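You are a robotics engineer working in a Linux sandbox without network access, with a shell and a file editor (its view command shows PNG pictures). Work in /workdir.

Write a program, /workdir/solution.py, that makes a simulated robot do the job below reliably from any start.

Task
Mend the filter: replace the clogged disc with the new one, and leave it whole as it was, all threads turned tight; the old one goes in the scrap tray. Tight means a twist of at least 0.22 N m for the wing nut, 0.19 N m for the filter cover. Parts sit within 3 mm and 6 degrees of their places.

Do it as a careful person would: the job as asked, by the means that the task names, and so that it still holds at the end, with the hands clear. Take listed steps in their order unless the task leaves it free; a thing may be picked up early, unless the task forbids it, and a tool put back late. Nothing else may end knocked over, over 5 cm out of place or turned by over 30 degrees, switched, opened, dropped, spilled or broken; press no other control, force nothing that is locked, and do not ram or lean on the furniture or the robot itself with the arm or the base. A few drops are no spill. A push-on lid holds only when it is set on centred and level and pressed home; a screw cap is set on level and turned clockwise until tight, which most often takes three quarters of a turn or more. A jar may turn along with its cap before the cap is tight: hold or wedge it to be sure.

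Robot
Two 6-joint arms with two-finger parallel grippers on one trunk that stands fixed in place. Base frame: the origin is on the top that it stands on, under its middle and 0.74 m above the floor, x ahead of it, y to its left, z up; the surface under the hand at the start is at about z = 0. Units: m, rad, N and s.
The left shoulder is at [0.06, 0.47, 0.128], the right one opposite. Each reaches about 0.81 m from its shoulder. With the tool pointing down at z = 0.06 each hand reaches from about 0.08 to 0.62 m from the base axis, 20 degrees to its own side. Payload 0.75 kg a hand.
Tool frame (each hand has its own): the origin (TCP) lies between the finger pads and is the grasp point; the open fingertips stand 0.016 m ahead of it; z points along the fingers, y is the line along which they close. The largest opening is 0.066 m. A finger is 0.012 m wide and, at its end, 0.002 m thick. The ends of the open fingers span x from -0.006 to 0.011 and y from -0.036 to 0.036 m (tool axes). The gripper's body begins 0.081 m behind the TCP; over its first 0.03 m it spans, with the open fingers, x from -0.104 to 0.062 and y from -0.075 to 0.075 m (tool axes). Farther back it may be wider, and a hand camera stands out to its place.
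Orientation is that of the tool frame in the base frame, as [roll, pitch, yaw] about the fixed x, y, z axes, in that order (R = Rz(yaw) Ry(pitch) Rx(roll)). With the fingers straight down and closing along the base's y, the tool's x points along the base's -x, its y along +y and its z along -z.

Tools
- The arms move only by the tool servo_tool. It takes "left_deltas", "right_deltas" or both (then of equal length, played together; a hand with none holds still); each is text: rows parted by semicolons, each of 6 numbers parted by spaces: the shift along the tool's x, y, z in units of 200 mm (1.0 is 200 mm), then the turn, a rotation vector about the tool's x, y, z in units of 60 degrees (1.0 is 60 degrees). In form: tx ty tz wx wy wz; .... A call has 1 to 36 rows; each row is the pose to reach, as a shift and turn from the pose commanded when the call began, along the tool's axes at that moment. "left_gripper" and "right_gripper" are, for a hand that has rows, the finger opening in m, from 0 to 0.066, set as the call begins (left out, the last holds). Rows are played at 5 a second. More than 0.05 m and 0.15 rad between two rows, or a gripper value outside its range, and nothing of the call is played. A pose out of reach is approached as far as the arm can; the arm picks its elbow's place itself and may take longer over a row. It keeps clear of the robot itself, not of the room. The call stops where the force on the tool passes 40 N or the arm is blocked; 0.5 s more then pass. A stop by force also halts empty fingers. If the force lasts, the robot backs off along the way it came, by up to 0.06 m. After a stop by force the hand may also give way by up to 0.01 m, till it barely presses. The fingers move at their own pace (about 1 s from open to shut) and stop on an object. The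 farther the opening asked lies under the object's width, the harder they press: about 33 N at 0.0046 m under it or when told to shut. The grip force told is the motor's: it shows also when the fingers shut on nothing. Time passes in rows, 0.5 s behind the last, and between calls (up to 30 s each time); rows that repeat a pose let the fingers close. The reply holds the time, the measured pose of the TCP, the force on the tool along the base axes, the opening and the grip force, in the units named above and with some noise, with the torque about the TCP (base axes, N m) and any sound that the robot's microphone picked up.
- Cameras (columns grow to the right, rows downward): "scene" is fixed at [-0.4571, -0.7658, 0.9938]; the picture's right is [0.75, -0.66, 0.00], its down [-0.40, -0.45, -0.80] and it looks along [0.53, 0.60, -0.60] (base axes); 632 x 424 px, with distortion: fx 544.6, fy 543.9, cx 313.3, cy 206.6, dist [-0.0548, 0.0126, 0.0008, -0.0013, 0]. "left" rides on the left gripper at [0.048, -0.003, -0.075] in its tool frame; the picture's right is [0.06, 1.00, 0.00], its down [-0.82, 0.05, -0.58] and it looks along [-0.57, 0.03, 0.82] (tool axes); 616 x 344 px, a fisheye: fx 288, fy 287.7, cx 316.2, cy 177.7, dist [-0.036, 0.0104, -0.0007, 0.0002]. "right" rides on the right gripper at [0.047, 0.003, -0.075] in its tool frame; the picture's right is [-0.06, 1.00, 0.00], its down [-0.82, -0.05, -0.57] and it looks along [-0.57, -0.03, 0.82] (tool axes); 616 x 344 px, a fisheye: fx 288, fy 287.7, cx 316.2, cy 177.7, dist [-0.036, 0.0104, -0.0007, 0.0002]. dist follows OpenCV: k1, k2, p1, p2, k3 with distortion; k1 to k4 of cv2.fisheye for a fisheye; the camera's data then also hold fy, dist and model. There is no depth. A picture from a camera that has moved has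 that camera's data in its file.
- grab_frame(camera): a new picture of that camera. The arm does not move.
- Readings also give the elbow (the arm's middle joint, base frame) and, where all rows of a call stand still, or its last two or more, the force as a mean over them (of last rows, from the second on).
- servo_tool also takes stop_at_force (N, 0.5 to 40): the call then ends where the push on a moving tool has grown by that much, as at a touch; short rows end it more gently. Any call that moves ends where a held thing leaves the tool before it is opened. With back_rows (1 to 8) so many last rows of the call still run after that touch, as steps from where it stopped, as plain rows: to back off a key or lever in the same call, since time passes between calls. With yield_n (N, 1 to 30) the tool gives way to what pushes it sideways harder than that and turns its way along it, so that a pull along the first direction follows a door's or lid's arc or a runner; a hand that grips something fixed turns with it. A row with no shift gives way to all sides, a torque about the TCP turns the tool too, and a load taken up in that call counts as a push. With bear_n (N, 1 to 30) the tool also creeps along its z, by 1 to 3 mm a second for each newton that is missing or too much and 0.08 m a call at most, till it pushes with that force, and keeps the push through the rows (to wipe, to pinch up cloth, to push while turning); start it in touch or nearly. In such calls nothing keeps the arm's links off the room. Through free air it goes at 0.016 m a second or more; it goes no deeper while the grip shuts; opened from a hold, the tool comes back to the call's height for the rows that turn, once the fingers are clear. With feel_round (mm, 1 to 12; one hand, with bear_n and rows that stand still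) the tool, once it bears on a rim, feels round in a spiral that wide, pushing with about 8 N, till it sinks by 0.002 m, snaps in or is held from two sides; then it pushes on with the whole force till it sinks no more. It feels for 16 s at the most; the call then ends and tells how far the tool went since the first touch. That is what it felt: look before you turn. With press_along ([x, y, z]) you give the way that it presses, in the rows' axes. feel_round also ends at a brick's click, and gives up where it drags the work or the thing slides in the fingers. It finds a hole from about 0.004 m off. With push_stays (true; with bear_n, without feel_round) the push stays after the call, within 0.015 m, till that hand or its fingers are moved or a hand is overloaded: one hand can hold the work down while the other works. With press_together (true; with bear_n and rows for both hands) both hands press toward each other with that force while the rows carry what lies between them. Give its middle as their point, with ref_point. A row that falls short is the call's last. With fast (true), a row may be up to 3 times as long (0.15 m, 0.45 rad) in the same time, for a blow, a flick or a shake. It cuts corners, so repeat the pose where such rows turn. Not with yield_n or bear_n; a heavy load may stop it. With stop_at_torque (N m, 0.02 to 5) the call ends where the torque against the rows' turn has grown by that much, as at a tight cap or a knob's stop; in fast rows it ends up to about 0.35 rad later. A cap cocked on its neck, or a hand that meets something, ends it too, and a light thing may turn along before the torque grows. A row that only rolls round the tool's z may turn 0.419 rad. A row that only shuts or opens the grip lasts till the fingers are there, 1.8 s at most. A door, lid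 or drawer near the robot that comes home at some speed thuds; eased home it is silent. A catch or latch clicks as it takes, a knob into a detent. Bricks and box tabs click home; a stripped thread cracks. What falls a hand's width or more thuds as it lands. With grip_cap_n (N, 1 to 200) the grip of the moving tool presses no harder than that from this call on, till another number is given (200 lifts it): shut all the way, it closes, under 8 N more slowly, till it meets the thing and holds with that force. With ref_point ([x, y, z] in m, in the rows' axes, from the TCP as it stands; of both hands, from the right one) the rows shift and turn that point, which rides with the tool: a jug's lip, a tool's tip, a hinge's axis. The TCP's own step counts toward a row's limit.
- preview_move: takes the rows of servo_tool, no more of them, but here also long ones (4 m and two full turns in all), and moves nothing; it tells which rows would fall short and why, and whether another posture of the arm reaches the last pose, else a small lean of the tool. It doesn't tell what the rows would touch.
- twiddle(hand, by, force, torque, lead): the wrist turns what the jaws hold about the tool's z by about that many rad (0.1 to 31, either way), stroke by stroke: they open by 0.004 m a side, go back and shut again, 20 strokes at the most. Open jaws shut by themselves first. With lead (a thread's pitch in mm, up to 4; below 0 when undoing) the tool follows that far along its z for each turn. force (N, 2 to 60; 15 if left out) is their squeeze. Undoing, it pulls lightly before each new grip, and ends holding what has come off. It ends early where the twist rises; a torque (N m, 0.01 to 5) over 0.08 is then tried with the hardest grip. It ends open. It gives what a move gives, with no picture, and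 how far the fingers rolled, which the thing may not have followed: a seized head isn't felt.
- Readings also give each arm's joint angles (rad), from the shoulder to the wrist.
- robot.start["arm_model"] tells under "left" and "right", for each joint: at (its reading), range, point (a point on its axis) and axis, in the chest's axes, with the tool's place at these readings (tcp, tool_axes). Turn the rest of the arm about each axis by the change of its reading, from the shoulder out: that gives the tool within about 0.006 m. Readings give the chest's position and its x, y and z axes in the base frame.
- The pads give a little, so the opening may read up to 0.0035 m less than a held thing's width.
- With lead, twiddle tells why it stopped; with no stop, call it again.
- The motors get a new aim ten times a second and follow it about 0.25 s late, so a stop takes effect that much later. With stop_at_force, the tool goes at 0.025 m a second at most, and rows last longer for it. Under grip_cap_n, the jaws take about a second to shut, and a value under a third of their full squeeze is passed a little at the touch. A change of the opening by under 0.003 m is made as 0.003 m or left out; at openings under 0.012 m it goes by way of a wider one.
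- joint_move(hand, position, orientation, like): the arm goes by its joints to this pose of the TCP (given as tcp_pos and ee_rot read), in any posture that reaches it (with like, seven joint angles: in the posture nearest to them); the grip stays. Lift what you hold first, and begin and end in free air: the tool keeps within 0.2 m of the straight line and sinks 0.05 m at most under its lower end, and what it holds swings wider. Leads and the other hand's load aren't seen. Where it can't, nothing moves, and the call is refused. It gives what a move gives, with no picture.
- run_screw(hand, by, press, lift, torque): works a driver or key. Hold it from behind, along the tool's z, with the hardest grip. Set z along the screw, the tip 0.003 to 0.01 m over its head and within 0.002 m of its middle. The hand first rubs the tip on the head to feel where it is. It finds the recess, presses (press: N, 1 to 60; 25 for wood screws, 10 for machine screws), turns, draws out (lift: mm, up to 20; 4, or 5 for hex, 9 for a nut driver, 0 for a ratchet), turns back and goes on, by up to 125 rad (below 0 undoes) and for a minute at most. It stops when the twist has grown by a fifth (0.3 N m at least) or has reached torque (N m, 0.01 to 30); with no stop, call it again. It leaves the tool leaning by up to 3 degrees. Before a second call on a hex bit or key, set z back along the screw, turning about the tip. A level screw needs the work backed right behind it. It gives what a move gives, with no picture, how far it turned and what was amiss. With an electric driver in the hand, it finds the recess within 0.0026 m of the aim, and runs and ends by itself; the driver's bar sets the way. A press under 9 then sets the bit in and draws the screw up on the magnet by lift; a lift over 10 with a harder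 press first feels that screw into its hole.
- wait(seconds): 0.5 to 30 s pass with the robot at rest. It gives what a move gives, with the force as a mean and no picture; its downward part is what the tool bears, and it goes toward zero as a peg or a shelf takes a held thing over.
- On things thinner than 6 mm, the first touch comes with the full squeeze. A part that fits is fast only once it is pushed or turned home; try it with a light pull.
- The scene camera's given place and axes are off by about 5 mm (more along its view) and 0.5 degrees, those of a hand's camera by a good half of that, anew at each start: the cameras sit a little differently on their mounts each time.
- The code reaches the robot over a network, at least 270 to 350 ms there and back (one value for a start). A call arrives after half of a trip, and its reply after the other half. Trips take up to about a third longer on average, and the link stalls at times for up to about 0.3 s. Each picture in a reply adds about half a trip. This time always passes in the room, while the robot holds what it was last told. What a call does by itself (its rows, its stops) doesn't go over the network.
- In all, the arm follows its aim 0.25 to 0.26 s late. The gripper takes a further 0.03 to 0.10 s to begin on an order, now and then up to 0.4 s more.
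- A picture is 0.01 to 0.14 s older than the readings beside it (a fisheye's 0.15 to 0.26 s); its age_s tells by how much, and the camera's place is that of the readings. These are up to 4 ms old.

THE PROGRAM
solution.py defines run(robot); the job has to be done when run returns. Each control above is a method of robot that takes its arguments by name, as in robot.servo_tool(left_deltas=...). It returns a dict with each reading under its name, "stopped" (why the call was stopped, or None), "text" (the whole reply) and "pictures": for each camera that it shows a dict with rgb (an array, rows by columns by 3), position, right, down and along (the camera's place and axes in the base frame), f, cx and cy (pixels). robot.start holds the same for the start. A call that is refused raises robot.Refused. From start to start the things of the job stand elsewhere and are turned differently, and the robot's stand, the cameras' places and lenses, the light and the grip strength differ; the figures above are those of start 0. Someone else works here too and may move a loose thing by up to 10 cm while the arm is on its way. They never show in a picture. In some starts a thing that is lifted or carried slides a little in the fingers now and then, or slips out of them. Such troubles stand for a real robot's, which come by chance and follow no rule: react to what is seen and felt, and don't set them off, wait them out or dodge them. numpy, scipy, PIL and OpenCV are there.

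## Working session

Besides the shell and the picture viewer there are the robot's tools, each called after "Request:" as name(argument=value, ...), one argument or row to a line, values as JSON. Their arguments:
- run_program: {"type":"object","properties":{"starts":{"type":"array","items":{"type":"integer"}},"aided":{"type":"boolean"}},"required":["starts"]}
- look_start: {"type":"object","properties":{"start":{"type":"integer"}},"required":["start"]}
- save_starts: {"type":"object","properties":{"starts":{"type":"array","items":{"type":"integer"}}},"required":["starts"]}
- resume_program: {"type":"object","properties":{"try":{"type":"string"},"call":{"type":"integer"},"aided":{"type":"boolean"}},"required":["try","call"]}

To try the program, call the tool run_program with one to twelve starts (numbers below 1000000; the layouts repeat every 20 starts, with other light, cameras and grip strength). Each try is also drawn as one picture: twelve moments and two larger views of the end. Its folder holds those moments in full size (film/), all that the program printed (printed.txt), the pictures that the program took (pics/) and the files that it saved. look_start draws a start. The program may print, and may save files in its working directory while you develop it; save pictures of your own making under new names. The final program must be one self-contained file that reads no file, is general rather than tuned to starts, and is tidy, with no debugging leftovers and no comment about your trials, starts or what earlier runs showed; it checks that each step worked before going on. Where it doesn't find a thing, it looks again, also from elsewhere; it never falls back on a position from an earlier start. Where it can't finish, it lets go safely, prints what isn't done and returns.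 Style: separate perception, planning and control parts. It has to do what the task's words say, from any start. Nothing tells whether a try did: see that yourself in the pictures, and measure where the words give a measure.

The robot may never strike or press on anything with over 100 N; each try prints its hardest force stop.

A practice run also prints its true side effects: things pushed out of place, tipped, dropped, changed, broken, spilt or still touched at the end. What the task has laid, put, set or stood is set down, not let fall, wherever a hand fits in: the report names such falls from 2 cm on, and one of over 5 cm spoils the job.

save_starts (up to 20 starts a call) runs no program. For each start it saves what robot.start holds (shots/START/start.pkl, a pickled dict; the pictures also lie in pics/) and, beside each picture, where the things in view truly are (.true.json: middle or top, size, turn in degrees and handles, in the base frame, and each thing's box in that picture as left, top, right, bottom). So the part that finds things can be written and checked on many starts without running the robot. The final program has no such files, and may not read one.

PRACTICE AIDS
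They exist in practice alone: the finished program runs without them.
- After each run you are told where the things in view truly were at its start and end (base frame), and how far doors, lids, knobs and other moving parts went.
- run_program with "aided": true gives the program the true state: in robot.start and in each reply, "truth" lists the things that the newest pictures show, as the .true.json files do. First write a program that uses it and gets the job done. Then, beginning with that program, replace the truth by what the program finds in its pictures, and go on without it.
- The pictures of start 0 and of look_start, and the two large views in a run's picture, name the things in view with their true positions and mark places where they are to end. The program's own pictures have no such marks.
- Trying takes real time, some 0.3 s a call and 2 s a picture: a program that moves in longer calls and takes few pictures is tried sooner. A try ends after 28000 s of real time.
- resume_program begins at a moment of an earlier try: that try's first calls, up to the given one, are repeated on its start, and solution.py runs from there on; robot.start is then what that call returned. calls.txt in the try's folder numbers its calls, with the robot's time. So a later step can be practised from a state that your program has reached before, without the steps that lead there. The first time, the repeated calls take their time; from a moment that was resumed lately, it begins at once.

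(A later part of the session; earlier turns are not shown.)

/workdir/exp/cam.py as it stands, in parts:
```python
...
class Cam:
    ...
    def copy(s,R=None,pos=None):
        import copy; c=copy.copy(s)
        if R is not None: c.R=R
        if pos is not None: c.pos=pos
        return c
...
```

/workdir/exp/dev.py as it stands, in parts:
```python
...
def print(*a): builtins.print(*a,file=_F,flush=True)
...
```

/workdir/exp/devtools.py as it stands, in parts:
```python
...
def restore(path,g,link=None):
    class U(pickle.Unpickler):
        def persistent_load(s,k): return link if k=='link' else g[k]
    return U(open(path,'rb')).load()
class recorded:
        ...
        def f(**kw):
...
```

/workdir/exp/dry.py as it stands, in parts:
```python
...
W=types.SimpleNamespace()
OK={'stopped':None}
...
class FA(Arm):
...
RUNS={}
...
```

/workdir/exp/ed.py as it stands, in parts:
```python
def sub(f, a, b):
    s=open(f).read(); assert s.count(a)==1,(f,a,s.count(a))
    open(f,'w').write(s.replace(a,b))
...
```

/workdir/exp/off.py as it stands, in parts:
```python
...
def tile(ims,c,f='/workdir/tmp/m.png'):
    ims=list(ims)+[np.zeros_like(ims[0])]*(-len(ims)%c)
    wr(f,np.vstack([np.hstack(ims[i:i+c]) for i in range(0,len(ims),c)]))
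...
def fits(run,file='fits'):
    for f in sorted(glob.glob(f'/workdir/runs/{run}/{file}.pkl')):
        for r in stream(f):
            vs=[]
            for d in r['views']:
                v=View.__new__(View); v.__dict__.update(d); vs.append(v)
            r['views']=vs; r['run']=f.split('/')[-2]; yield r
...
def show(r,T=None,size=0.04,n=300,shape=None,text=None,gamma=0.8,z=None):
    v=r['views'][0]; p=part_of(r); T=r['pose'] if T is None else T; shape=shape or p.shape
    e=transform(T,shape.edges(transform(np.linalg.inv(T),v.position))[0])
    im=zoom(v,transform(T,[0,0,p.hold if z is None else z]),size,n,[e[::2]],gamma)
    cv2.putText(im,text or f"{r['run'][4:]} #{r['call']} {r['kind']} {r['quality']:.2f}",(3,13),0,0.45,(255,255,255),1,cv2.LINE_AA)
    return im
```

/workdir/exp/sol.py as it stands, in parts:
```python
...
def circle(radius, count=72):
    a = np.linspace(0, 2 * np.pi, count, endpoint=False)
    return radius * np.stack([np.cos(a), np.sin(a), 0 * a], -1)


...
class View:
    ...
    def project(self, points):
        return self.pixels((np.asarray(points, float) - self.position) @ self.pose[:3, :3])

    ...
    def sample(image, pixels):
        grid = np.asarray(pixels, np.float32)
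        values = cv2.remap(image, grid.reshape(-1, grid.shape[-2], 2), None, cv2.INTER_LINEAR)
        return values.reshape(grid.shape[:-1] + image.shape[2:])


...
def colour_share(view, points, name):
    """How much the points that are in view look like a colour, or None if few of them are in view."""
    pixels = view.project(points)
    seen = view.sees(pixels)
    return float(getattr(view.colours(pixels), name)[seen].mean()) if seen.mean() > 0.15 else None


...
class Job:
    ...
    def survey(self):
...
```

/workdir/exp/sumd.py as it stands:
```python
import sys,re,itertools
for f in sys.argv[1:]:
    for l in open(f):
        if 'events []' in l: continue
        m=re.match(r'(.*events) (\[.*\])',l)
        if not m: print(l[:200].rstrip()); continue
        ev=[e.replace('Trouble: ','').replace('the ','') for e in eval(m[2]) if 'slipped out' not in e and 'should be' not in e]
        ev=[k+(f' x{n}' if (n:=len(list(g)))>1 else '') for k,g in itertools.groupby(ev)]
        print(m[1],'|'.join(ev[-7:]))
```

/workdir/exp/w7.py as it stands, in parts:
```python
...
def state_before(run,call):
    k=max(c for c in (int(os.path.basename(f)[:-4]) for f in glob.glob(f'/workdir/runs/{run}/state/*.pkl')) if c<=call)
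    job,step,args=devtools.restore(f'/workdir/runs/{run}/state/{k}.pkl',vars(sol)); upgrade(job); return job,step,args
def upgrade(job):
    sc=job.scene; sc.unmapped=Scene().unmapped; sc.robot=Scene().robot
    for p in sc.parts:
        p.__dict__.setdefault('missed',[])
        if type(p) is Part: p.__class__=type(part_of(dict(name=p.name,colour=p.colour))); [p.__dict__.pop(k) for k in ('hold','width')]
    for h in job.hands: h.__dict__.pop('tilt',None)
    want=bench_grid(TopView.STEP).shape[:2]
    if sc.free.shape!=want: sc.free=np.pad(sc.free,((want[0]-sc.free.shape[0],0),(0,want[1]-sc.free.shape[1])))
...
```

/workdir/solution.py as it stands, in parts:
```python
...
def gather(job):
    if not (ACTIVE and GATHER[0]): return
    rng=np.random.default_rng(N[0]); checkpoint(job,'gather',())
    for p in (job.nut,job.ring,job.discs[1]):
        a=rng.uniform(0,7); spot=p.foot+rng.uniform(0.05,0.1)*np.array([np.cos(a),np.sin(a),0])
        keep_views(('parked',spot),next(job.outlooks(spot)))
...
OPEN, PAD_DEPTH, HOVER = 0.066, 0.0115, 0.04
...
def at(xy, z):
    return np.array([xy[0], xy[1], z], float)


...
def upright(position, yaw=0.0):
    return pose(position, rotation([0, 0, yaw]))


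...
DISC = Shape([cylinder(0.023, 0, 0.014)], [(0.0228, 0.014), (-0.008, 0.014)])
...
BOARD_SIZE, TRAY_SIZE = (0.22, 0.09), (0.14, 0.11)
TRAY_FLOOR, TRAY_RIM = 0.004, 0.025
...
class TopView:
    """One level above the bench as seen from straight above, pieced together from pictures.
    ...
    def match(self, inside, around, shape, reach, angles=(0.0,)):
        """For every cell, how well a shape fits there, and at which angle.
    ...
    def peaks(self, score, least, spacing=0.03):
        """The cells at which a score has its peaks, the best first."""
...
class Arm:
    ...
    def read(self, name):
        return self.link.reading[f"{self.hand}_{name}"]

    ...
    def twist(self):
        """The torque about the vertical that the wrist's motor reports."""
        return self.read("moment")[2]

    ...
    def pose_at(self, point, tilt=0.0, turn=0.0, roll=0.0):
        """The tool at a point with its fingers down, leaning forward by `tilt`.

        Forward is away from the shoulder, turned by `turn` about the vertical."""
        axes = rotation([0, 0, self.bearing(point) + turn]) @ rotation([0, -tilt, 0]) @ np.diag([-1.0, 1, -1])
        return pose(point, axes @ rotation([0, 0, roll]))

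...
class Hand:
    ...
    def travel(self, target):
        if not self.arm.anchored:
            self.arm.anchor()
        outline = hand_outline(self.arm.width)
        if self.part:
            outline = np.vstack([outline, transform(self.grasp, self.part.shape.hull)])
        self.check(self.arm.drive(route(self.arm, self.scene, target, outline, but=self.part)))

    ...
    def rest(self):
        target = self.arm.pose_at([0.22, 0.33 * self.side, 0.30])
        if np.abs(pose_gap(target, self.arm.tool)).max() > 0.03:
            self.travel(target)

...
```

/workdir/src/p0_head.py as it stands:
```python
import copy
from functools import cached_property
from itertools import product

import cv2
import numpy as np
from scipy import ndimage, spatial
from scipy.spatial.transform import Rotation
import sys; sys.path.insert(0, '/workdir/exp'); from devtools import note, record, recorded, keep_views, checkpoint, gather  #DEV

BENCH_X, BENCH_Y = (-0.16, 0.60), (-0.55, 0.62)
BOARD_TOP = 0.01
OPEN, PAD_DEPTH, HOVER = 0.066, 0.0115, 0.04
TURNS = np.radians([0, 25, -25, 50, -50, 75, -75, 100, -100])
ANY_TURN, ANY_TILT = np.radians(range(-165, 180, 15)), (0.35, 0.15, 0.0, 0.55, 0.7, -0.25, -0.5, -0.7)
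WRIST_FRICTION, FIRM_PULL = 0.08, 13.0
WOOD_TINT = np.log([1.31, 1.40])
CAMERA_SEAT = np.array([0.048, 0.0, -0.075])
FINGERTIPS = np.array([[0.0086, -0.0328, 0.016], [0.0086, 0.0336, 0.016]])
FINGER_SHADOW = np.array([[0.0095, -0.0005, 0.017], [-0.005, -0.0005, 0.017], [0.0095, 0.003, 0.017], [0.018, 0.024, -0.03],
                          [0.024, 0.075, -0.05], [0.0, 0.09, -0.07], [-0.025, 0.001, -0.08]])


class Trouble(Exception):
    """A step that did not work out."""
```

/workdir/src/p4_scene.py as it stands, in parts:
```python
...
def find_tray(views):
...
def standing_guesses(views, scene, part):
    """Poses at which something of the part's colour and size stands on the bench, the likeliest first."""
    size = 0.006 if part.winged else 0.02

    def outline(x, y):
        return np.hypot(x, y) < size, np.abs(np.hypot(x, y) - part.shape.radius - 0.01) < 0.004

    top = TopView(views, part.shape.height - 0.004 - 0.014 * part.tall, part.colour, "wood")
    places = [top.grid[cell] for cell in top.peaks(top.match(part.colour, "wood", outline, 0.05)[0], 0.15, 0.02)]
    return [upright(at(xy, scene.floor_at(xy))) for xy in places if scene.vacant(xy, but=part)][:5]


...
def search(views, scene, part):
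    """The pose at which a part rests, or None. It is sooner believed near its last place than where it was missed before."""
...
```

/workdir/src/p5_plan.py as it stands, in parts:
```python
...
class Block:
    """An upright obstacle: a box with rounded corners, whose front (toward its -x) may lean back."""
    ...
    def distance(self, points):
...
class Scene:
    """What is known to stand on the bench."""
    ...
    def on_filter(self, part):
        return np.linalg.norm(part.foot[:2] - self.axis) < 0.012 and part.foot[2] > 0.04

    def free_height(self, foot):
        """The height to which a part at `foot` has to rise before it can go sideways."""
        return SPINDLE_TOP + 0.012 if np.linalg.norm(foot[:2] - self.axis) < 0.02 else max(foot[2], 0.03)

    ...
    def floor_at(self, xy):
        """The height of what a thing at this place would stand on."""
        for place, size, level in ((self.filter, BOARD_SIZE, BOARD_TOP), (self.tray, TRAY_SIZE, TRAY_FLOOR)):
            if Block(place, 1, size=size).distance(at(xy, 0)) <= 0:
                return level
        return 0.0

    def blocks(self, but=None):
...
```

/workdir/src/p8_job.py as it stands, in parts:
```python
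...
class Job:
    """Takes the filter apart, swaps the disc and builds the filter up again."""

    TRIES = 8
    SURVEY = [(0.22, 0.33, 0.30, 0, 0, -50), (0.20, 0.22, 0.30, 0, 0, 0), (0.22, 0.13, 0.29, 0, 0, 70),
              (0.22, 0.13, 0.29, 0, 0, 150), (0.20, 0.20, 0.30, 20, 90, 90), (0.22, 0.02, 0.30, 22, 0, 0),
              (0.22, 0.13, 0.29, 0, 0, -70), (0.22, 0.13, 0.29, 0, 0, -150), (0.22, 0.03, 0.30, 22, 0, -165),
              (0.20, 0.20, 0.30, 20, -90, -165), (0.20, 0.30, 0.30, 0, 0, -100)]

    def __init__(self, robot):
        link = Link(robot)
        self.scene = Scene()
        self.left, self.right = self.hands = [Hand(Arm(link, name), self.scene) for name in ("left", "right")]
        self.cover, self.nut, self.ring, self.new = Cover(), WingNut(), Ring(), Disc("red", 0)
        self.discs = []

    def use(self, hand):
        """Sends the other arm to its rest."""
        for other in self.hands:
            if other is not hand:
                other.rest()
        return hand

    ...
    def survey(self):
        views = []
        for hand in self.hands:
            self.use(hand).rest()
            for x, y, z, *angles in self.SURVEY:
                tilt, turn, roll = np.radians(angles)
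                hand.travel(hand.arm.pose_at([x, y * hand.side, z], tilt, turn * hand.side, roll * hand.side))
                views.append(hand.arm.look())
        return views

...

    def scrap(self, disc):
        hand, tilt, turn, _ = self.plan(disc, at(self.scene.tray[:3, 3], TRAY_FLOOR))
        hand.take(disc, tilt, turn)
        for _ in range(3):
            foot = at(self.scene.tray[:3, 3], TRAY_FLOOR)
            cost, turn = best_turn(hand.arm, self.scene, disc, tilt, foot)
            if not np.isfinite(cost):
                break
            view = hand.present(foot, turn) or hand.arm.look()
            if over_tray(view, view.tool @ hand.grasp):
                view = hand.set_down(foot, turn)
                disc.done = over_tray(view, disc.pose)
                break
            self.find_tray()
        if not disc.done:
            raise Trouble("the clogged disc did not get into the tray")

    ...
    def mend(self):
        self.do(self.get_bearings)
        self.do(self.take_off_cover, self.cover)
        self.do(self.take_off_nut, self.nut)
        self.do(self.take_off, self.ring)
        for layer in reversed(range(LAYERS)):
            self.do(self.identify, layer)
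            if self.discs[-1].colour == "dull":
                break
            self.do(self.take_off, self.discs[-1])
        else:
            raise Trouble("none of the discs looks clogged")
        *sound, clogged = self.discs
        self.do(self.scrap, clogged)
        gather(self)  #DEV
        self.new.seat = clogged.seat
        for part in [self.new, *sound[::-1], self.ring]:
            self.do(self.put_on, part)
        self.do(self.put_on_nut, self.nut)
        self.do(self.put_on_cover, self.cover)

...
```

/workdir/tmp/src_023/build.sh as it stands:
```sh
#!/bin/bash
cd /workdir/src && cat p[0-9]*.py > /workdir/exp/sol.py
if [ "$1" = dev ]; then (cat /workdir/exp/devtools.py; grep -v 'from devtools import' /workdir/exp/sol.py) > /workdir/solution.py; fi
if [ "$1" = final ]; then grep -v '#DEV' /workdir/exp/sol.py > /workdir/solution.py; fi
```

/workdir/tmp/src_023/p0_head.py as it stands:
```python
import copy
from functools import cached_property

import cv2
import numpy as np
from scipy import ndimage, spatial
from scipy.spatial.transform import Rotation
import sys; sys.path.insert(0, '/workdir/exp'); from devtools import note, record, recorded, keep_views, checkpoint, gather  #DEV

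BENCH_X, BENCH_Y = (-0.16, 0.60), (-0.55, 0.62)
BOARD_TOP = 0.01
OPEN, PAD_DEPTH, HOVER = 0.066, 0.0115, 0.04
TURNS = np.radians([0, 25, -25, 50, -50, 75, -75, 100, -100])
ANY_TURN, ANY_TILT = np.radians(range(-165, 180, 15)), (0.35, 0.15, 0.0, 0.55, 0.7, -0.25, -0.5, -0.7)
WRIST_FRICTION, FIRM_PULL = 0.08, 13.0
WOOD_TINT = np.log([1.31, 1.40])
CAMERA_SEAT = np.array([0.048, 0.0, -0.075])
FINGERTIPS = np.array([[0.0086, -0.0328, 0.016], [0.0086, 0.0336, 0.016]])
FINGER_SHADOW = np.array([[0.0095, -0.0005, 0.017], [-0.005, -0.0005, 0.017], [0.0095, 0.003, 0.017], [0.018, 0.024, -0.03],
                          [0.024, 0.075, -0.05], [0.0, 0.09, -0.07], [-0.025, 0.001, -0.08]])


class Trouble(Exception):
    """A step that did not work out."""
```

```bash
cd /workdir/runs; sed -n '/#106 /,/#207 /p' 023_start49/trace.txt | cut -c1-210 | head -120
```

```text
  #106 servo l n=5  t=258.5 p=[235.5  54.2 210.3] F=[1.0, -1.7, 4.1] Mz=-0.04 w=0.066 q6=-0.044
  #107 servo l n=1 {'left_gripper': 0.0} t=260.4 p=[235.2  54.1 208.8] F=[-0.6, 0.0, 4.3] Mz=-0.03 w=0.038 q6=-0.04
seized filter cover 0.038 [-0.2 -0.1 -2.3  0.2 -0.1 -0. ]
  #108 servo l n=10  t=262.8 p=[236.2  52.6 274.1] F=[-0.8, 2.1, -1.2] Mz=0.0 w=0.0 q6=-0.033 stopped in row 6 (left hand): the held thing left the tool; the commanded pose is now the measured one
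TROUBLE the filter cover slipped out of the fingers
  #110 servo l n=1 {'left_gripper': 0.066} t=266.6 p=[236.2  52.6 274.1] F=[-0.8, 1.6, -1.6] Mz=-0.03 w=0.066 q6=-0.033
  #111 servo l n=3  t=268.1 p=[235.4  52.7 322.7] F=[-4.7, 8.2, -7.0] Mz=0.02 w=0.066 q6=-0.033
  #112 joint l n=1  t=269.3 p=[235.3  52.2 323. ] F=[3.3, -6.7, 5.8] Mz=0.0 w=0.066 q6=-0.033
  #113 servo l n=18  t=273.9 p=[279.7  90.  269.7] F=[7.0, -12.4, 6.2] Mz=-0.02 w=0.066 q6=-1.367
  #115 pic left
  #116 servo l n=15  t=279.9 p=[212.8 102.3 269.2] F=[5.7, -10.4, 5.4] Mz=-0.05 w=0.066 q6=-0.044
  #118 pic left
  #119 servo l n=15  t=285.7 p=[176.8  45.3 268.3] F=[-3.3, 11.2, -7.5] Mz=-0.01 w=0.066 q6=1.29
  #121 pic left
fit filter cover [131. 323.   0.] [-1.1 -6.4 -0.2] 0 0.25 
fit filter cover [219. 487.   0.] [-8.  13.9  0.1] 0 0.46 
fit filter cover [67. 55.  0.] [7.4 1.8 0.1] 0 0.58 
fit filter cover [ 329.  -137.    28.3] [ 6.2  8.2 -0.1] 174 0.24 lying
fit filter cover [241.6  52.8  50. ] [0.2 0.7 9.6] 90 0.99 
fit filter cover [241.6  52.8  66. ] [ 0.3  0.8 -6.3] 90 0.99 
fit filter cover [241.6  52.8  59. ] [0.3 0.7 0.7] 90 0.99 
  #122 servo l n=16  t=298.4 p=[234.9  55.6 252.4] F=[4.9, -9.3, 4.2] Mz=-0.01 w=0.066 q6=-0.045
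  #124 pic left
fit filter cover [241.8  53.6  59.7] [ 0.5 -0.3  0.1] 90 1.0 
  #125 servo l n=5  t=302.3 p=[235.3  49.1 215.2] F=[-4.7, 10.1, -4.7] Mz=-0.02 w=0.066 q6=-0.038
  #126 servo l n=8  t=304.9 p=[235.   49.5 215. ] F=[-3.5, 10.8, -4.8] Mz=0.01 w=0.066 q6=-2.637
  #127 servo l n=2  t=306.1 p=[235.5  48.8 213.1] F=[1.8, -2.4, 4.1] Mz=-0.01 w=0.066 q6=-2.637
  #128 servo l n=1 {'left_gripper': 0.0} t=308.2 p=[235.5  49.2 212.4] F=[-2.6, 6.4, -0.9] Mz=0.07 w=0.0374 q6=-2.642
seized filter cover 0.0374 [ 0.1 -0.4 -0.2  0.1 -0.1 -0.1]
  #129 servo l n=36  t=311.8 p=[258.3  61.7 211.5] F=[1.3, -0.5, 2.5] Mz=0.02 w=0.0 q6=-1.077 stopped in row 12 (left hand): the held thing left the tool; the commanded pose is now the measured one
stroke 90 [242.3  53.3  59. ] 0.02 0.0
TROUBLE the filter cover slipped out of the fingers
  #131 servo l n=1 {'left_gripper': 0.066} t=315.7 p=[258.9  62.2 211.4] F=[-0.6, 1.5, -1.1] Mz=0.02 w=0.066 q6=-1.079
  #132 servo l n=3  t=317.2 p=[257.2  63.9 260.1] F=[-5.3, 11.0, -6.7] Mz=0.03 w=0.066 q6=-1.091
  #133 joint l n=1  t=318.3 p=[257.3  64.6 260. ] F=[-0.3, 1.0, -0.8] Mz=-0.04 w=0.066 q6=-1.091
  #134 servo l n=7  t=320.6 p=[304.4 107.8 268.5] F=[6.3, -10.4, 5.9] Mz=0.03 w=0.066 q6=-1.37
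  #136 pic left
  #137 servo l n=15  t=326.5 p=[234.8 119.3 269.1] F=[4.4, -6.1, 2.8] Mz=0.01 w=0.066 q6=-0.044
  #139 pic left
  #140 servo l n=15  t=332.3 p=[202.5  60.3 269.7] F=[-1.8, 6.1, -3.3] Mz=0.0 w=0.066 q6=1.29
  #142 pic left
fit filter cover [135. 333.   0.] [-2.  -3.4 -0.1] 0 0.38 
fit filter cover [69. 59.  0.] [-7.3 -1.9  0. ] 0 0.37 
fit filter cover [ 153. -193.    0.] [ -0.6 -10.6   0.1] 0 0.35 
fit filter cover [225. 493.   0.] [-4.7 13.   0.1] 0 0.46 
fit filter cover [ 345.  -143.    28.3] [-9.1 18.5 -0.2] 179 0.22 lying
fit filter cover [241.6  52.8  50. ] [0.  0.8 9.5] 90 0.97 
fit filter cover [241.6  52.8  66. ] [ 0.   0.8 -6.3] 90 0.97 
fit filter cover [241.6  52.8  59. ] [0.  0.8 0.6] 90 0.97 
  #143 servo l n=17  t=344.4 p=[234.1  54.7 251.9] F=[4.4, -8.6, 5.1] Mz=0.0 w=0.066 q6=-0.047
  #145 pic left
fit filter cover [241.6  53.6  59.5] [ 0.7 -0.1  0. ] 90 1.0 
  #146 servo l n=5  t=348.5 p=[236.3  49.3 213.9] F=[-6.1, 10.0, -5.7] Mz=0.03 w=0.066 q6=-0.042
  #147 servo l n=8  t=351.0 p=[236.1  49.2 213.8] F=[0.6, 1.9, 1.3] Mz=0.01 w=0.066 q6=-2.634
  #148 servo l n=1 {'left_gripper': 0.0} t=352.5 p=[236.2  48.8 213.8] F=[-2.9, 7.5, -0.1] Mz=0.06 w=0.0372 q6=-2.637
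seized filter cover 0.0372 [ 0.7 -1.   1.3  0.1 -0.   0.2]
  #149 servo l n=36  t=360.7 p=[235.6  48.6 214.4] F=[-2.5, 2.3, 0.4] Mz=-0.02 w=0.0372 q6=2.285
  #150 servo l n=3  t=362.1 p=[235.7  48.6 214.4] F=[-2.2, 6.5, 0.2] Mz=-0.03 w=0.0372 q6=2.564
stroke 298 [242.3  53.5  59. ] -0.03 0.0372
  #151 servo l n=1  t=363.3 p=[235.6  48.3 214.4] F=[2.1, -4.5, 0.0] Mz=-0.01 w=0.0372 q6=2.564
  #152 servo l n=2  t=364.6 p=[235.6  48.8 216.6] F=[-3.7, 8.7, -7.0] Mz=0.04 w=0.0372 q6=2.564
pull 0.005 2.3 7.0
  #153 servo l n=2  t=365.9 p=[235.7  48.7 221.2] F=[-4.6, 10.5, -6.8] Mz=-0.02 w=0.0372 q6=2.564
pull 0.008 6.9 6.8
  #154 servo l n=2  t=367.1 p=[234.6  48.2 214.2] F=[0.8, -0.6, 8.4] Mz=-0.03 w=0.0372 q6=2.564
  #155 servo l n=1 {'left_gripper': 0.066} t=368.6 p=[234.9  48.6 212.3] F=[0.8, -1.7, 3.4] Mz=0.01 w=0.066 q6=2.564
  #156 servo l n=8  t=371.1 p=[234.7  48.6 211. ] F=[-1.8, 2.8, 0.5] Mz=0.0 w=0.066 q6=-0.045
  #157 servo l n=6  t=373.4 p=[234.1  54.3 250.8] F=[4.5, -8.9, 5.2] Mz=-0.01 w=0.066 q6=-0.038
  #158 servo l n=5  t=375.3 p=[234.8  54.7 252. ] F=[-2.1, 4.0, -0.6] Mz=0.01 w=0.066 q6=-0.051
  #160 pic left
fit filter cover [242.3  53.5  59. ] [ 0.1 -0.6  0.1] 28 1.0 
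  #161 servo l n=5  t=379.2 p=[236.3  54.  212.4] F=[0.5, -1.2, 3.4] Mz=-0.01 w=0.066 q6=-0.04
  #162 servo l n=1 {'left_gripper': 0.0} t=380.9 p=[235.4  53.8 210.7] F=[-1.0, 2.2, 2.4] Mz=-0.04 w=0.0372 q6=-0.04
seized filter cover 0.0372 [-0.  -0.4 -0.5 -0.1  0.1  0.1]
  #163 servo l n=10  t=383.4 p=[234.3  53.7 278.2] F=[-0.1, 2.0, -2.4] Mz=0.02 w=0.0 q6=-0.038 stopped in row 6 (left hand): the held thing left the tool; the commanded pose is now the measured one
TROUBLE the filter cover slipped out of the fingers
  #165 servo l n=1 {'left_gripper': 0.066} t=387.2 p=[234.3  53.7 278.2] F=[-1.0, 1.3, -2.6] Mz=0.0 w=0.066 q6=-0.038
  #166 servo l n=3  t=388.7 p=[232.9  55.6 325.5] F=[-3.1, 8.5, -8.0] Mz=0.04 w=0.066 q6=-0.037
  #167 joint l n=1  t=389.9 p=[233.1  55.7 325.9] F=[1.2, -2.3, 1.1] Mz=-0.01 w=0.066 q6=-0.037
  #168 servo l n=18  t=394.5 p=[277.7  90.7 269.5] F=[7.0, -11.1, 7.3] Mz=-0.02 w=0.066 q6=-1.363
  #170 pic left
  #171 servo l n=15  t=400.4 p=[210.7 104.5 268.9] F=[3.0, -3.3, -1.1] Mz=0.0 w=0.066 q6=-0.045
  #173 pic left
  #174 servo l n=15  t=406.2 p=[175.3  49.8 268.7] F=[-3.0, 11.2, -6.9] Mz=0.01 w=0.066 q6=1.285
  #176 pic left
fit filter cover [129. 327.   0.] [-5.2 -3.8 -0.1] 0 0.4 
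fit filter cover [219. 491.   0.] [-8.2 11.9  0.1] 0 0.48 
fit filter cover [67. 55.  0.] [6.7 1.6 0.1] 0 0.58 
fit filter cover [ 131. -213.    0.] [ 9.  -1.9 -0. ] 0 0.25 
fit filter cover [ 331.  -141.    28.3] [2.4 2.7 0. ] 179 0.24 lying
fit filter cover [241.6  52.8  50. ] [0.3 0.6 9.7] 90 0.98 
fit filter cover [241.6  52.8  66. ] [ 0.3  0.6 -6.1] 90 0.98 
fit filter cover [241.6  52.8  59. ] [0.3 0.6 0.8] 90 0.98 
  #177 servo l n=16  t=417.3 p=[235.2  53.7 253.2] F=[3.7, -9.3, 4.1] Mz=0.02 w=0.066 q6=-0.042
  #179 pic left
fit filter cover [241.9  53.4  59.7] [ 0.2 -0.3  0. ] 90 1.0 
  #180 servo l n=5  t=421.2 p=[235.3  49.2 214.8] F=[-4.8, 10.0, -4.9] Mz=0.0 w=0.066 q6=-0.04
  #181 servo l n=8  t=423.8 p=[234.5  48.5 215. ] F=[-3.5, 6.9, -2.5] Mz=0.03 w=0.066 q6=-2.634
  #182 servo l n=2  t=425.2 p=[234.8  49.2 211.9] F=[5.2, -12.7, 4.4] Mz=0.01 w=0.066 q6=-2.644
  #183 servo l n=1 {'left_gripper': 0.0} t=426.8 p=[235.1  49.4 211.8] F=[2.1, -7.7, 0.5] Mz=0.02 w=0.0372 q6=-2.644
seized filter cover 0.0372 [-0.1  0.1 -0.8 -0.2 -0.2 -0.2]
  #184 servo l n=36  t=435.0 p=[232.6  48.4 213. ] F=[2.6, -7.7, 1.2] Mz=0.02 w=0.0364 q6=2.278
  #185 servo l n=3  t=436.4 p=[232.7  48.  213.1] F=[0.4, -5.4, 0.1] Mz=-0.18 w=0.0361 q6=2.543
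stroke 297 [242.1  53.1  59. ] -0.18 0.0361
  #186 servo l n=1  t=437.6 p=[232.6  47.7 213.2] F=[3.6, -7.4, 3.7] Mz=0.0 w=0.0361 q6=2.543
  #187 servo l n=2  t=438.9 p=[232.7  47.7 216.7] F=[-4.7, 11.3, -5.6] Mz=0.01 w=0.0361 q6=2.539
pull 0.005 3.5 5.6
  #188 servo l n=2  t=440.2 p=[232.4  47.6 213. ] F=[5.8, -12.6, 3.7] Mz=-0.05 w=0.0361 q6=2.539
  #189 servo l n=1 {'left_gripper': 0.066} t=441.7 p=[231.4  47.8 213. ] F=[4.7, -12.2, 4.7] Mz=0.01 w=0.066 q6=2.539
  #190 servo l n=8  t=444.3 p=[232.3  47.9 212.8] F=[5.1, -11.0, 3.2] Mz=0.02 w=0.066 q6=-0.038
  #191 servo l n=5  t=446.2 p=[234.7  54.6 250.1] F=[4.7, -9.5, 3.6] Mz=-0.02 w=0.066 q6=-0.045
  #192 servo l n=5  t=448.1 p=[234.   53.7 254. ] F=[0.3, -0.4, -3.1] Mz=-0.01 w=0.066 q6=-0.045
  #194 pic left
fit filter cover [242.1  53.1  59. ] [ 0.1 -0.6  0.1] 27 1.0 
  #195 servo l n=5  t=452.2 p=[235.   55.2 209.1] F=[-0.3, -1.5, 3.9] Mz=0.01 w=0.066 q6=-0.047
  #196 servo l n=2  t=453.5 p=[235.5  53.6 209.4] F=[-3.0, 7.3, -2.4] Mz=-0.02 w=0.066 q6=-0.052
  #197 servo l n=1 {'left_gripper': 0.0} t=455.5 p=[236.7  52.6 210.1] F=[-1.9, 5.7, -0.7] Mz=-0.01 w=0.0374 q6=-0.052
seized filter cover 0.0374 [ 1.3 -1.2 -1.  -0.3 -0.1 -0.4]
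  #198 servo l n=9  t=458.2 p=[233.8  50.  326.2] F=[-3.5, 9.1, -9.0] Mz=0.03 w=0.0374 q6=-0.045
  #199 servo l n=27  t=464.7 p=[324.8 426.1 180.5] F=[0.1, -0.2, 4.1] Mz=-0.01 w=0.0374 q6=-0.047
```

```bash
cd /workdir/exp; pkill -f dry.py; python3 sumd.py ../tmp/d0.txt ../tmp/d1.txt | cut -c1-60; cat ../tmp/d0.txt ../tmp/d1.txt | wc -l; cat > x5.py <<'EOF'
from dry import *
for layout in (18,4,1,9):
  for mapped in (0,1):
    run=RUNS[layout]; k=sorted(int(f[:-4]) for f in os.listdir(f'/workdir/runs/{run}/state'))[mapped]
    for shift in ([0,0],[0.03,0],[0,0.04],[0,-0.04],[-0.02,0],[0.025,0.03],[0.025,-0.03]):
        job,_,_=state_before(run,k) if mapped else devtools.restore(f'/workdir/runs/{run}/state/0.pkl',vars(sol)); W.job=job; W.rows=0; W.log=[]; W.pslip=0; W.rng=np.random.default_rng(0)
        job.scene.unmapped=Scene().unmapped; job.scene.robot=Scene().robot
        for h in job.hands:
            a=h.arm; a.__class__=FA; a.q=a.aim.copy(); a.w=OPEN; a.owner=h; a.link=types.SimpleNamespace(call=lambda *a,**k:OK)
        job.SURVEY=[(x+shift[0],y+shift[1],*r) for x,y,*r in Job.SURVEY]
        try: job.survey(); print(layout,mapped,shift,'ok',W.rows,W.log)
        except Trouble as t: print(layout,mapped,shift,t,W.rows)
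EOF
python3 x5.py
```

```text
4 1 FAIL 1984 34 s 3 events slip blue disc [0.07 0.05 0.  ] 
7 1 FAIL 3950 190 s 8 events moved clogged disc [-0.07  0.28
11 1 FAIL 2757 48 s 8 events moved new disc [ 0.06 -0.09]|sl
5 3 FAIL 2417 56 s 6 events moved tray [ 0.26 -0.18]|slip wi
13 3 FAIL 1993 55 s 3 events slip wing nut [0.19 0.12 0.01] 
19 3 FAIL 1814 179 s 7 events slip new disc [0.29 0.05 0.07]
7 4 FAIL 1486 35 s 2 events slip blue disc [0.25 0.21 0.  ] 
73
18 0 [0, 0] ok 386 []
18 0 [0.03, 0] ok 389 []
18 0 [0, 0.04] ok 393 []
18 0 [0, -0.04] ok 381 []
18 0 [-0.02, 0] ok 387 []
18 0 [0.025, 0.03] ok 396 []
18 0 [0.025, -0.03] ok 384 []
18 1 [0, 0] ok 387 []
18 1 [0.03, 0] ok 390 []
18 1 [0, 0.04] ok 394 []
18 1 [0, -0.04] ok 383 []
18 1 [-0.02, 0] ok 388 []
18 1 [0.025, 0.03] ok 397 []
18 1 [0.025, -0.03] ok 385 []
4 0 [0, 0] ok 386 []
4 0 [0.03, 0] ok 389 []
4 0 [0, 0.04] ok 394 []
4 0 [0, -0.04] ok 381 []
4 0 [-0.02, 0] ok 387 []
4 0 [0.025, 0.03] ok 396 []
4 0 [0.025, -0.03] ok 384 []
4 1 [0, 0] ok 386 []
4 1 [0.03, 0] ok 389 []
4 1 [0, 0.04] ok 393 []
4 1 [0, -0.04] ok 382 []
4 1 [-0.02, 0] ok 385 []
4 1 [0.025, 0.03] ok 396 []
4 1 [0.025, -0.03] ok 384 []
1 0 [0, 0] ok 389 []
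1 0 [0.03, 0] ok 392 []
1 0 [0, 0.04] ok 396 []
1 0 [0, -0.04] ok 384 []
1 0 [-0.02, 0] ok 390 []
1 0 [0.025, 0.03] ok 399 []
1 0 [0.025, -0.03] ok 387 []
1 1 [0, 0] ok 387 []
1 1 [0.03, 0] ok 390 []
1 1 [0, 0.04] ok 394 []
1 1 [0, -0.04] ok 384 []
1 1 [-0.02, 0] ok 388 []
1 1 [0.025, 0.03] ok 397 []
1 1 [0.025, -0.03] ok 385 []
9 0 [0, 0] ok 387 []
9 0 [0.03, 0] ok 390 []
9 0 [0, 0.04] ok 394 []
9 0 [0, -0.04] ok 382 []
9 0 [-0.02, 0] ok 388 []
9 0 [0.025, 0.03] ok 397 []
9 0 [0.025, -0.03] ok 385 []
9 1 [0, 0] ok 388 []
9 1 [0.03, 0] ok 389 []
9 1 [0, 0.04] ok 394 []
9 1 [0, -0.04] ok 383 []
9 1 [-0.02, 0] ok 387 []
9 1 [0.025, 0.03] ok 397 []
9 1 [0.025, -0.03] ok 385 []
```

```bash
cd /workdir/exp; grep -h "^fit clogged disc" ../runs/0{17,20,23}_*/trace.txt | grep -v " 66\. *\]" | awk '{print $NF}' | sort | tr '\n' ' '; echo; grep -h "^over tray" ../runs/0{17,20,23}_*/trace.txt | awk '{printf "%.2f ",$3}'; echo; grep -c "^tray" ../runs/0{17,20,23}_*/trace.txt | grep -v ":1"; cat > x6.py <<'EOF'
from w7 import *
R=[r for r in fits('02[03]_*') if r['name']=='clogged disc' and r['kind']=='fit' and r['guess'][2,3]<0.02]
ims=[]
for r in R[:12]:
    v=r['views'][0]; f=r['pose'][:3,3]
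    top=circle(0.016)+f+[0,0,0.014]; fl=circle(0.036)+f
    print(r['run'],[(n,round(colour_share(v,top,n),2),round(colour_share(v,fl,n),2)) for n in ('dull','plain','pale','wood')], np.median(v.sample(v.tints,v.project(top)),0), np.median(v.sample(v.tints,v.project(fl)),0))
    ims.append(show(r,size=0.08,n=300))
tile(ims,4)
EOF
python3 x6.py
```

```text
0.94 0.94 0.95 0.96 0.96 0.97 0.98 0.98 0.98 0.98 0.98 0.98 0.98 0.98 0.99 0.99 0.99 0.99 1.0 1.0 1.0 1.0 1.0 1.0 1.0 1.0 1.0 
0.00 0.00 0.00 0.00 0.00 0.00 0.00 0.00 0.00 0.00 0.00 0.00 0.00 0.00 0.00 0.00 0.00 0.00 0.00 0.00 0.00 0.00 0.00 0.00 0.00 0.00 0.00 0.00 0.00 0.00 0.00 0.00 0.00 0.00 0.00 0.00 0.00 0.00 0.00 0.00 0.00 0.00 0.00 0.00 0.00 0.00 0.00 0.00 0.00 0.00 0.00 0.00 0.00 0.00 
020_start23 [('dull', 1.0, 0.35), ('plain', 0.11, 1.0), ('pale', 0.06, 1.0), ('wood', 1.0, 0.0)] [ 0.18  0.32 -0.83] [0.02 0.01 0.29]
020_start36 [('dull', 1.0, 0.32), ('plain', 0.04, 1.0), ('pale', 0.03, 1.0), ('wood', 1.0, 0.0)] [ 0.19  0.34 -0.61] [ 0.01 -0.    0.29]
020_start37 [('dull', 1.0, 0.31), ('plain', 0.23, 1.0), ('pale', 0.06, 1.0), ('wood', 0.9, 0.0)] [ 0.17  0.27 -1.  ] [ 0.01 -0.01  0.24]
020_start41 [('dull', 1.0, 0.25), ('plain', 0.1, 1.0), ('pale', 0.09, 1.0), ('wood', 0.99, 0.0)] [ 0.14  0.35 -0.62] [-0.04 -0.01  0.34]
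020_start42 [('dull', 1.0, 0.6), ('plain', 0.34, 1.0), ('pale', 0.15, 1.0), ('wood', 0.76, 0.0)] [ 0.13  0.26 -0.91] [-0.01 -0.01  0.14]
020_start44 [('dull', 1.0, 0.52), ('plain', 0.22, 1.0), ('pale', 0.11, 1.0), ('wood', 0.96, 0.0)] [ 0.15  0.29 -0.86] [-0.    0.    0.16]
020_start45 [('dull', 1.0, 0.29), ('plain', 0.13, 1.0), ('pale', 0.12, 1.0), ('wood', 1.0, 0.0)] [ 0.19  0.32 -0.64] [ 0.04 -0.    0.34]
020_start48 [('dull', 1.0, 0.2), ('plain', 0.06, 1.0), ('pale', 0.05, 1.0), ('wood', 1.0, 0.0)] [ 0.17  0.34 -0.66] [-0.01 -0.01  0.34]
023_start49 [('dull', 1.0, 0.75), ('plain', 0.01, 0.97), ('pale', 0.01, 0.97), ('wood', 1.0, 0.02)] [ 0.22  0.34 -0.92] [0.05 0.02 0.1 ]
023_start50 [('dull', 1.0, 0.15), ('plain', 0.1, 1.0), ('pale', 0.09, 1.0), ('wood', 1.0, 0.0)] [ 0.16  0.33 -0.69] [-0.02 -0.01  0.38]
023_start51 [('dull', 1.0, 0.31), ('plain', 0.12, 1.0), ('pale', 0.12, 1.0), ('wood', 0.94, 0.0)] [ 0.14  0.33 -0.54] [-0.02 -0.    0.27]
023_start52 [('dull', 1.0, 0.51), ('plain', 0.21, 0.99), ('pale', 0.13, 0.99), ('wood', 0.94, 0.0)] [ 0.14  0.3  -0.82] [-0.01  0.01  0.25]
```

View /workdir/tmp/m.png

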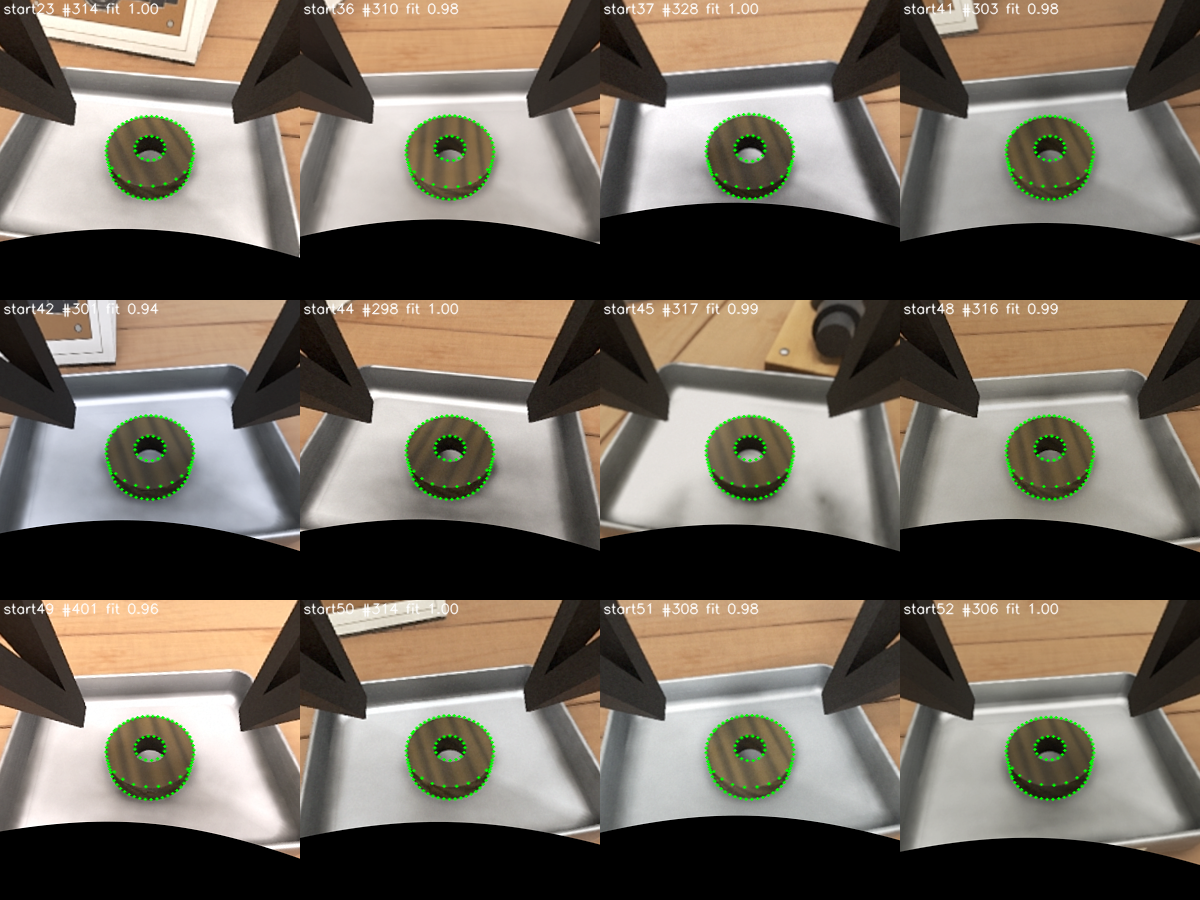

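```bash
cd /workdir/exp; ./edit <<'EOF'
from ed import *
sub('p4_scene.py','''    top = TopView(views, part.shape.height - 0.004 - 0.014 * part.tall, part.colour, "wood")
    places = [top.grid[cell] for cell in top.peaks(top.match(part.colour, "wood", outline, 0.05)[0], 0.15, 0.02)]
''','''    top = TopView(views, part.shape.height - 0.004 - 0.014 * part.tall, part.colour, "wood", "pale")
    score = top.match(part.colour, "wood", outline, 0.05)[0]
    if part.shape is DISC:
        score = np.maximum(score, top.match(part.colour, "pale", outline, 0.05)[0] * scene.in_tray(top.grid))
    places = [top.grid[cell] for cell in top.peaks(score, 0.15, 0.02)]
''')
sub('p4_scene.py','stands on the bench, the likeliest first','stands on the bench or in the tray, the likeliest first')
sub('p5_plan.py','''    def free_height(self, foot):''','''    def in_tray(self, points):
        return Block(self.tray, 1, size=TRAY_SIZE).distance(points) <= 0

    def free_height(self, foot):''')
sub('p5_plan.py','''        for place, size, level in ((self.filter, BOARD_SIZE, BOARD_TOP), (self.tray, TRAY_SIZE, TRAY_FLOOR)):
            if Block(place, 1, size=size).distance(at(xy, 0)) <= 0:
                return level
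        return 0.0
''','''        if Block(self.filter, 1, size=BOARD_SIZE).distance(at(xy, 0)) <= 0:
            return BOARD_TOP
        return TRAY_FLOOR if self.in_tray(at(xy, 0)) else 0.0
''')
sub('p8_job.py','''    def scrap(self, disc):
        hand, tilt''','''    def scrap(self, disc):
        if not self.scene.on_filter(disc):
            self.find_tray()
            if self.scene.in_tray(disc.foot):
                disc.done = True
                return
        hand, tilt''')
sub('p8_job.py','TRIES = 8','TRIES = 10')
sub('p8_job.py','''(0.20, 0.30, 0.30, 0, 0, -100)]
''','''(0.20, 0.30, 0.30, 0, 0, -100)]
    SURVEY_SHIFTS = [(0, 0), (0.03, 0), (0, 0.04), (-0.02, 0), (0, -0.04)]
''')
sub('p8_job.py','        self.discs = []\n','        self.discs, self.surveys = [], 0\n')
sub('p8_job.py','''        views = []
        for hand in self.hands:
            self.use(hand).rest()
''','''        """Pictures of the whole bench from both hands, from other places each time."""
        views, (ahead, aside) = [], self.SURVEY_SHIFTS[self.surveys % len(self.SURVEY_SHIFTS)]
        self.surveys += 1
        for hand in self.hands:
            self.use(hand).rest()
''')
sub('p8_job.py','hand.travel(hand.arm.pose_at([x, y * hand.side, z], tilt, turn * hand.side, roll * hand.side))','''place = [x + ahead, (y + aside) * hand.side, z]
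                hand.travel(hand.arm.pose_at(place, tilt, turn * hand.side, roll * hand.side))''')
sub('p8_job.py','        gather(self)  #DEV\n','')
sub('p0_head.py',', gather  #DEV','  #DEV')
sub('p0_head.py','import copy\n','''"""Mends a disc filter: swaps the clogged disc for the new one, and screws the filter together again.

The hand cameras first survey the bench, which also calibrates both arms. Cover, wing nut, pressure ring and the
sound discs are then taken off and parked, the clogged disc is set in the scrap tray, and all goes back on in reverse
order with the new disc in its stead. Every grasp and every placing is checked in a picture, and every thread by its
twist. After a trouble the part is looked for and the step is repeated.

Lengths are in m, angles in rad, forces in N and twists in N m. Poses are 4 x 4 matrices in the base frame.
"""

import copy
''')
EOF
sed -i "s/^def upgrade(job):/def upgrade(job):\n    job.__dict__.setdefault('surveys',1)/" w7.py
cat > x6.py <<'EOF'
from w7 import *
R=[r for r in fits('02[03]_*') if r['name']=='clogged disc' and r['kind']=='fit' and r['guess'][2,3]<0.02]
for r in R:
    job,step,args=state_before(r['run'],r['call']-1); d=job.discs[-1]; d.pose=upright(at(r['pose'][:2,3]+0.03,0))
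    T=search(r['views'],job.scene,d); print(r['run'],step,None if T is None else ((T-r['pose'])[:3,3]*1000,job.scene.in_tray(T[:3,3])))
EOF
python3 x6.py; ../src/build.sh final; cd ..; python3 -m pyflakes solution.py 2>&1 | head; awk 'length>125{print FILENAME": "FNR": "length}' solution.py; wc -l solution.py
```

```text
020_start23 scrap (array([ 0.01, -0.01, -0.01]), np.True_)
020_start36 scrap (array([ 0.01, -0.01, -0.01]), np.True_)
020_start37 scrap (array([ 0.02,  0.01, -0.02]), np.True_)
020_start41 scrap (array([-0.  ,  0.02,  0.  ]), np.True_)
020_start42 scrap (array([-0.03, -0.01,  0.01]), np.True_)
020_start44 scrap (array([ 0.02,  0.  , -0.02]), np.True_)
020_start45 scrap (array([-0.01,  0.01, -0.02]), np.True_)
020_start48 scrap (array([-0.  , -0.01, -0.  ]), np.True_)
023_start49 scrap (array([ 0.  ,  0.  , -0.01]), np.True_)
023_start50 scrap (array([ 0., -0., -0.]), np.True_)
023_start51 scrap (array([ 0., -0.,  0.]), np.True_)
023_start52 scrap (array([ 0.01,  0.  , -0.01]), np.True_)
023_start53 scrap (array([ 0.01,  0.  , -0.01]), np.True_)
023_start54 scrap (array([ 0.  ,  0.02, -0.  ]), np.True_)
023_start55 scrap (array([ 0.02,  0.  , -0.01]), np.True_)
023_start56 scrap (array([0., 0., 0.]), np.True_)
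023_start59 scrap (array([-0.08,  0.14,  0.15]), np.True_)
python3.13: No module named pyflakes
solution.py: 204: 132
solution.py: 886: 129
solution.py: 1018: 130
solution.py: 1059: 126
solution.py: 1425: 129
solution.py: 1622: 131
solution.py: 1841: 131
solution.py: 1854: 128
2031 solution.py
```

```bash
cd /workdir; for n in 204 886 1018 1059 1425 1622 1841 1854; do sed -n ${n}p solution.py; done; python3 - <<'EOF'
import ast,re,collections
src=open('solution.py').read(); t=ast.parse(src)
loads=collections.Counter()
for n in ast.walk(t):
    if isinstance(n,ast.Name) and isinstance(n.ctx,ast.Load): loads[n.id]+=1
    if isinstance(n,ast.Attribute) and isinstance(n.ctx,ast.Load): loads[n.attr]+=1
    if isinstance(n,ast.Constant) and isinstance(n.value,str): loads[n.value]+=1
for n in ast.walk(t):
    if isinstance(n,(ast.FunctionDef,ast.ClassDef)) and not loads[n.name] and not n.name.startswith('__'): print('def',n.name)
    if isinstance(n,ast.Name) and isinstance(n.ctx,ast.Store) and not loads[n.id] and n.id!='_': print('var',n.id,n.lineno)
    if isinstance(n,ast.Attribute) and isinstance(n.ctx,ast.Store) and not loads[n.attr]: print('attr',n.attr,n.lineno)
    if isinstance(n,ast.FunctionDef):
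        used={m.id for m in ast.walk(n) if isinstance(m,ast.Name) and isinstance(m.ctx,ast.Load)}
        for a in n.args.args:
            if a.arg not in used and a.arg!='self': print('arg',n.name,a.arg)
        for m in ast.walk(n):
            if isinstance(m,ast.Name) and isinstance(m.ctx,ast.Store) and m.id not in used and m.id!='_': print('local',n.name,m.id)
EOF
```

```text
        return self.blank(mask, [transform(self.tool, (FINGER_SHADOW + [0, self.width / 2, 0]) * [1, side, 1]) for side in (-1, 1)])
        return belief(fit) - (0 if part.pose is None else 0.2 * ramp(np.linalg.norm(fit.pose[:2, 3] - part.foot[:2]), 0.12, 0.3))
               for wide, thick, z in ((0.007, 0.003, 0.016), (0.012, 0.013, -0.002), (0.017, 0.023, -0.02), (0.028, 0.04, -0.055))
    costs = [grasp_cost(arm, scene, part, grasp_pose(arm, part, tilt, turn, foot), rise) + 0.05 * abs(turn) for turn in turns]
    NUDGES = [radius * heading(angle) for radius in (0.002, 0.004) for angle in np.radians([0, 180, 90, 270, 45, 225, 135, 315])]
            self.arm.move(raised(self.arm.tool, self.scene.floor_at(foot[:2]) - foot[2]), step=0.01, learn=False, stop_at_force=20)
        """How to carry a part. One that stands awkwardly for that is first put elsewhere; so is the cover, if it is in the way."""
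        """Takes a part in whatever way is possible and puts it where a given hand gets at it; tells whether there was a way."""
def run
```

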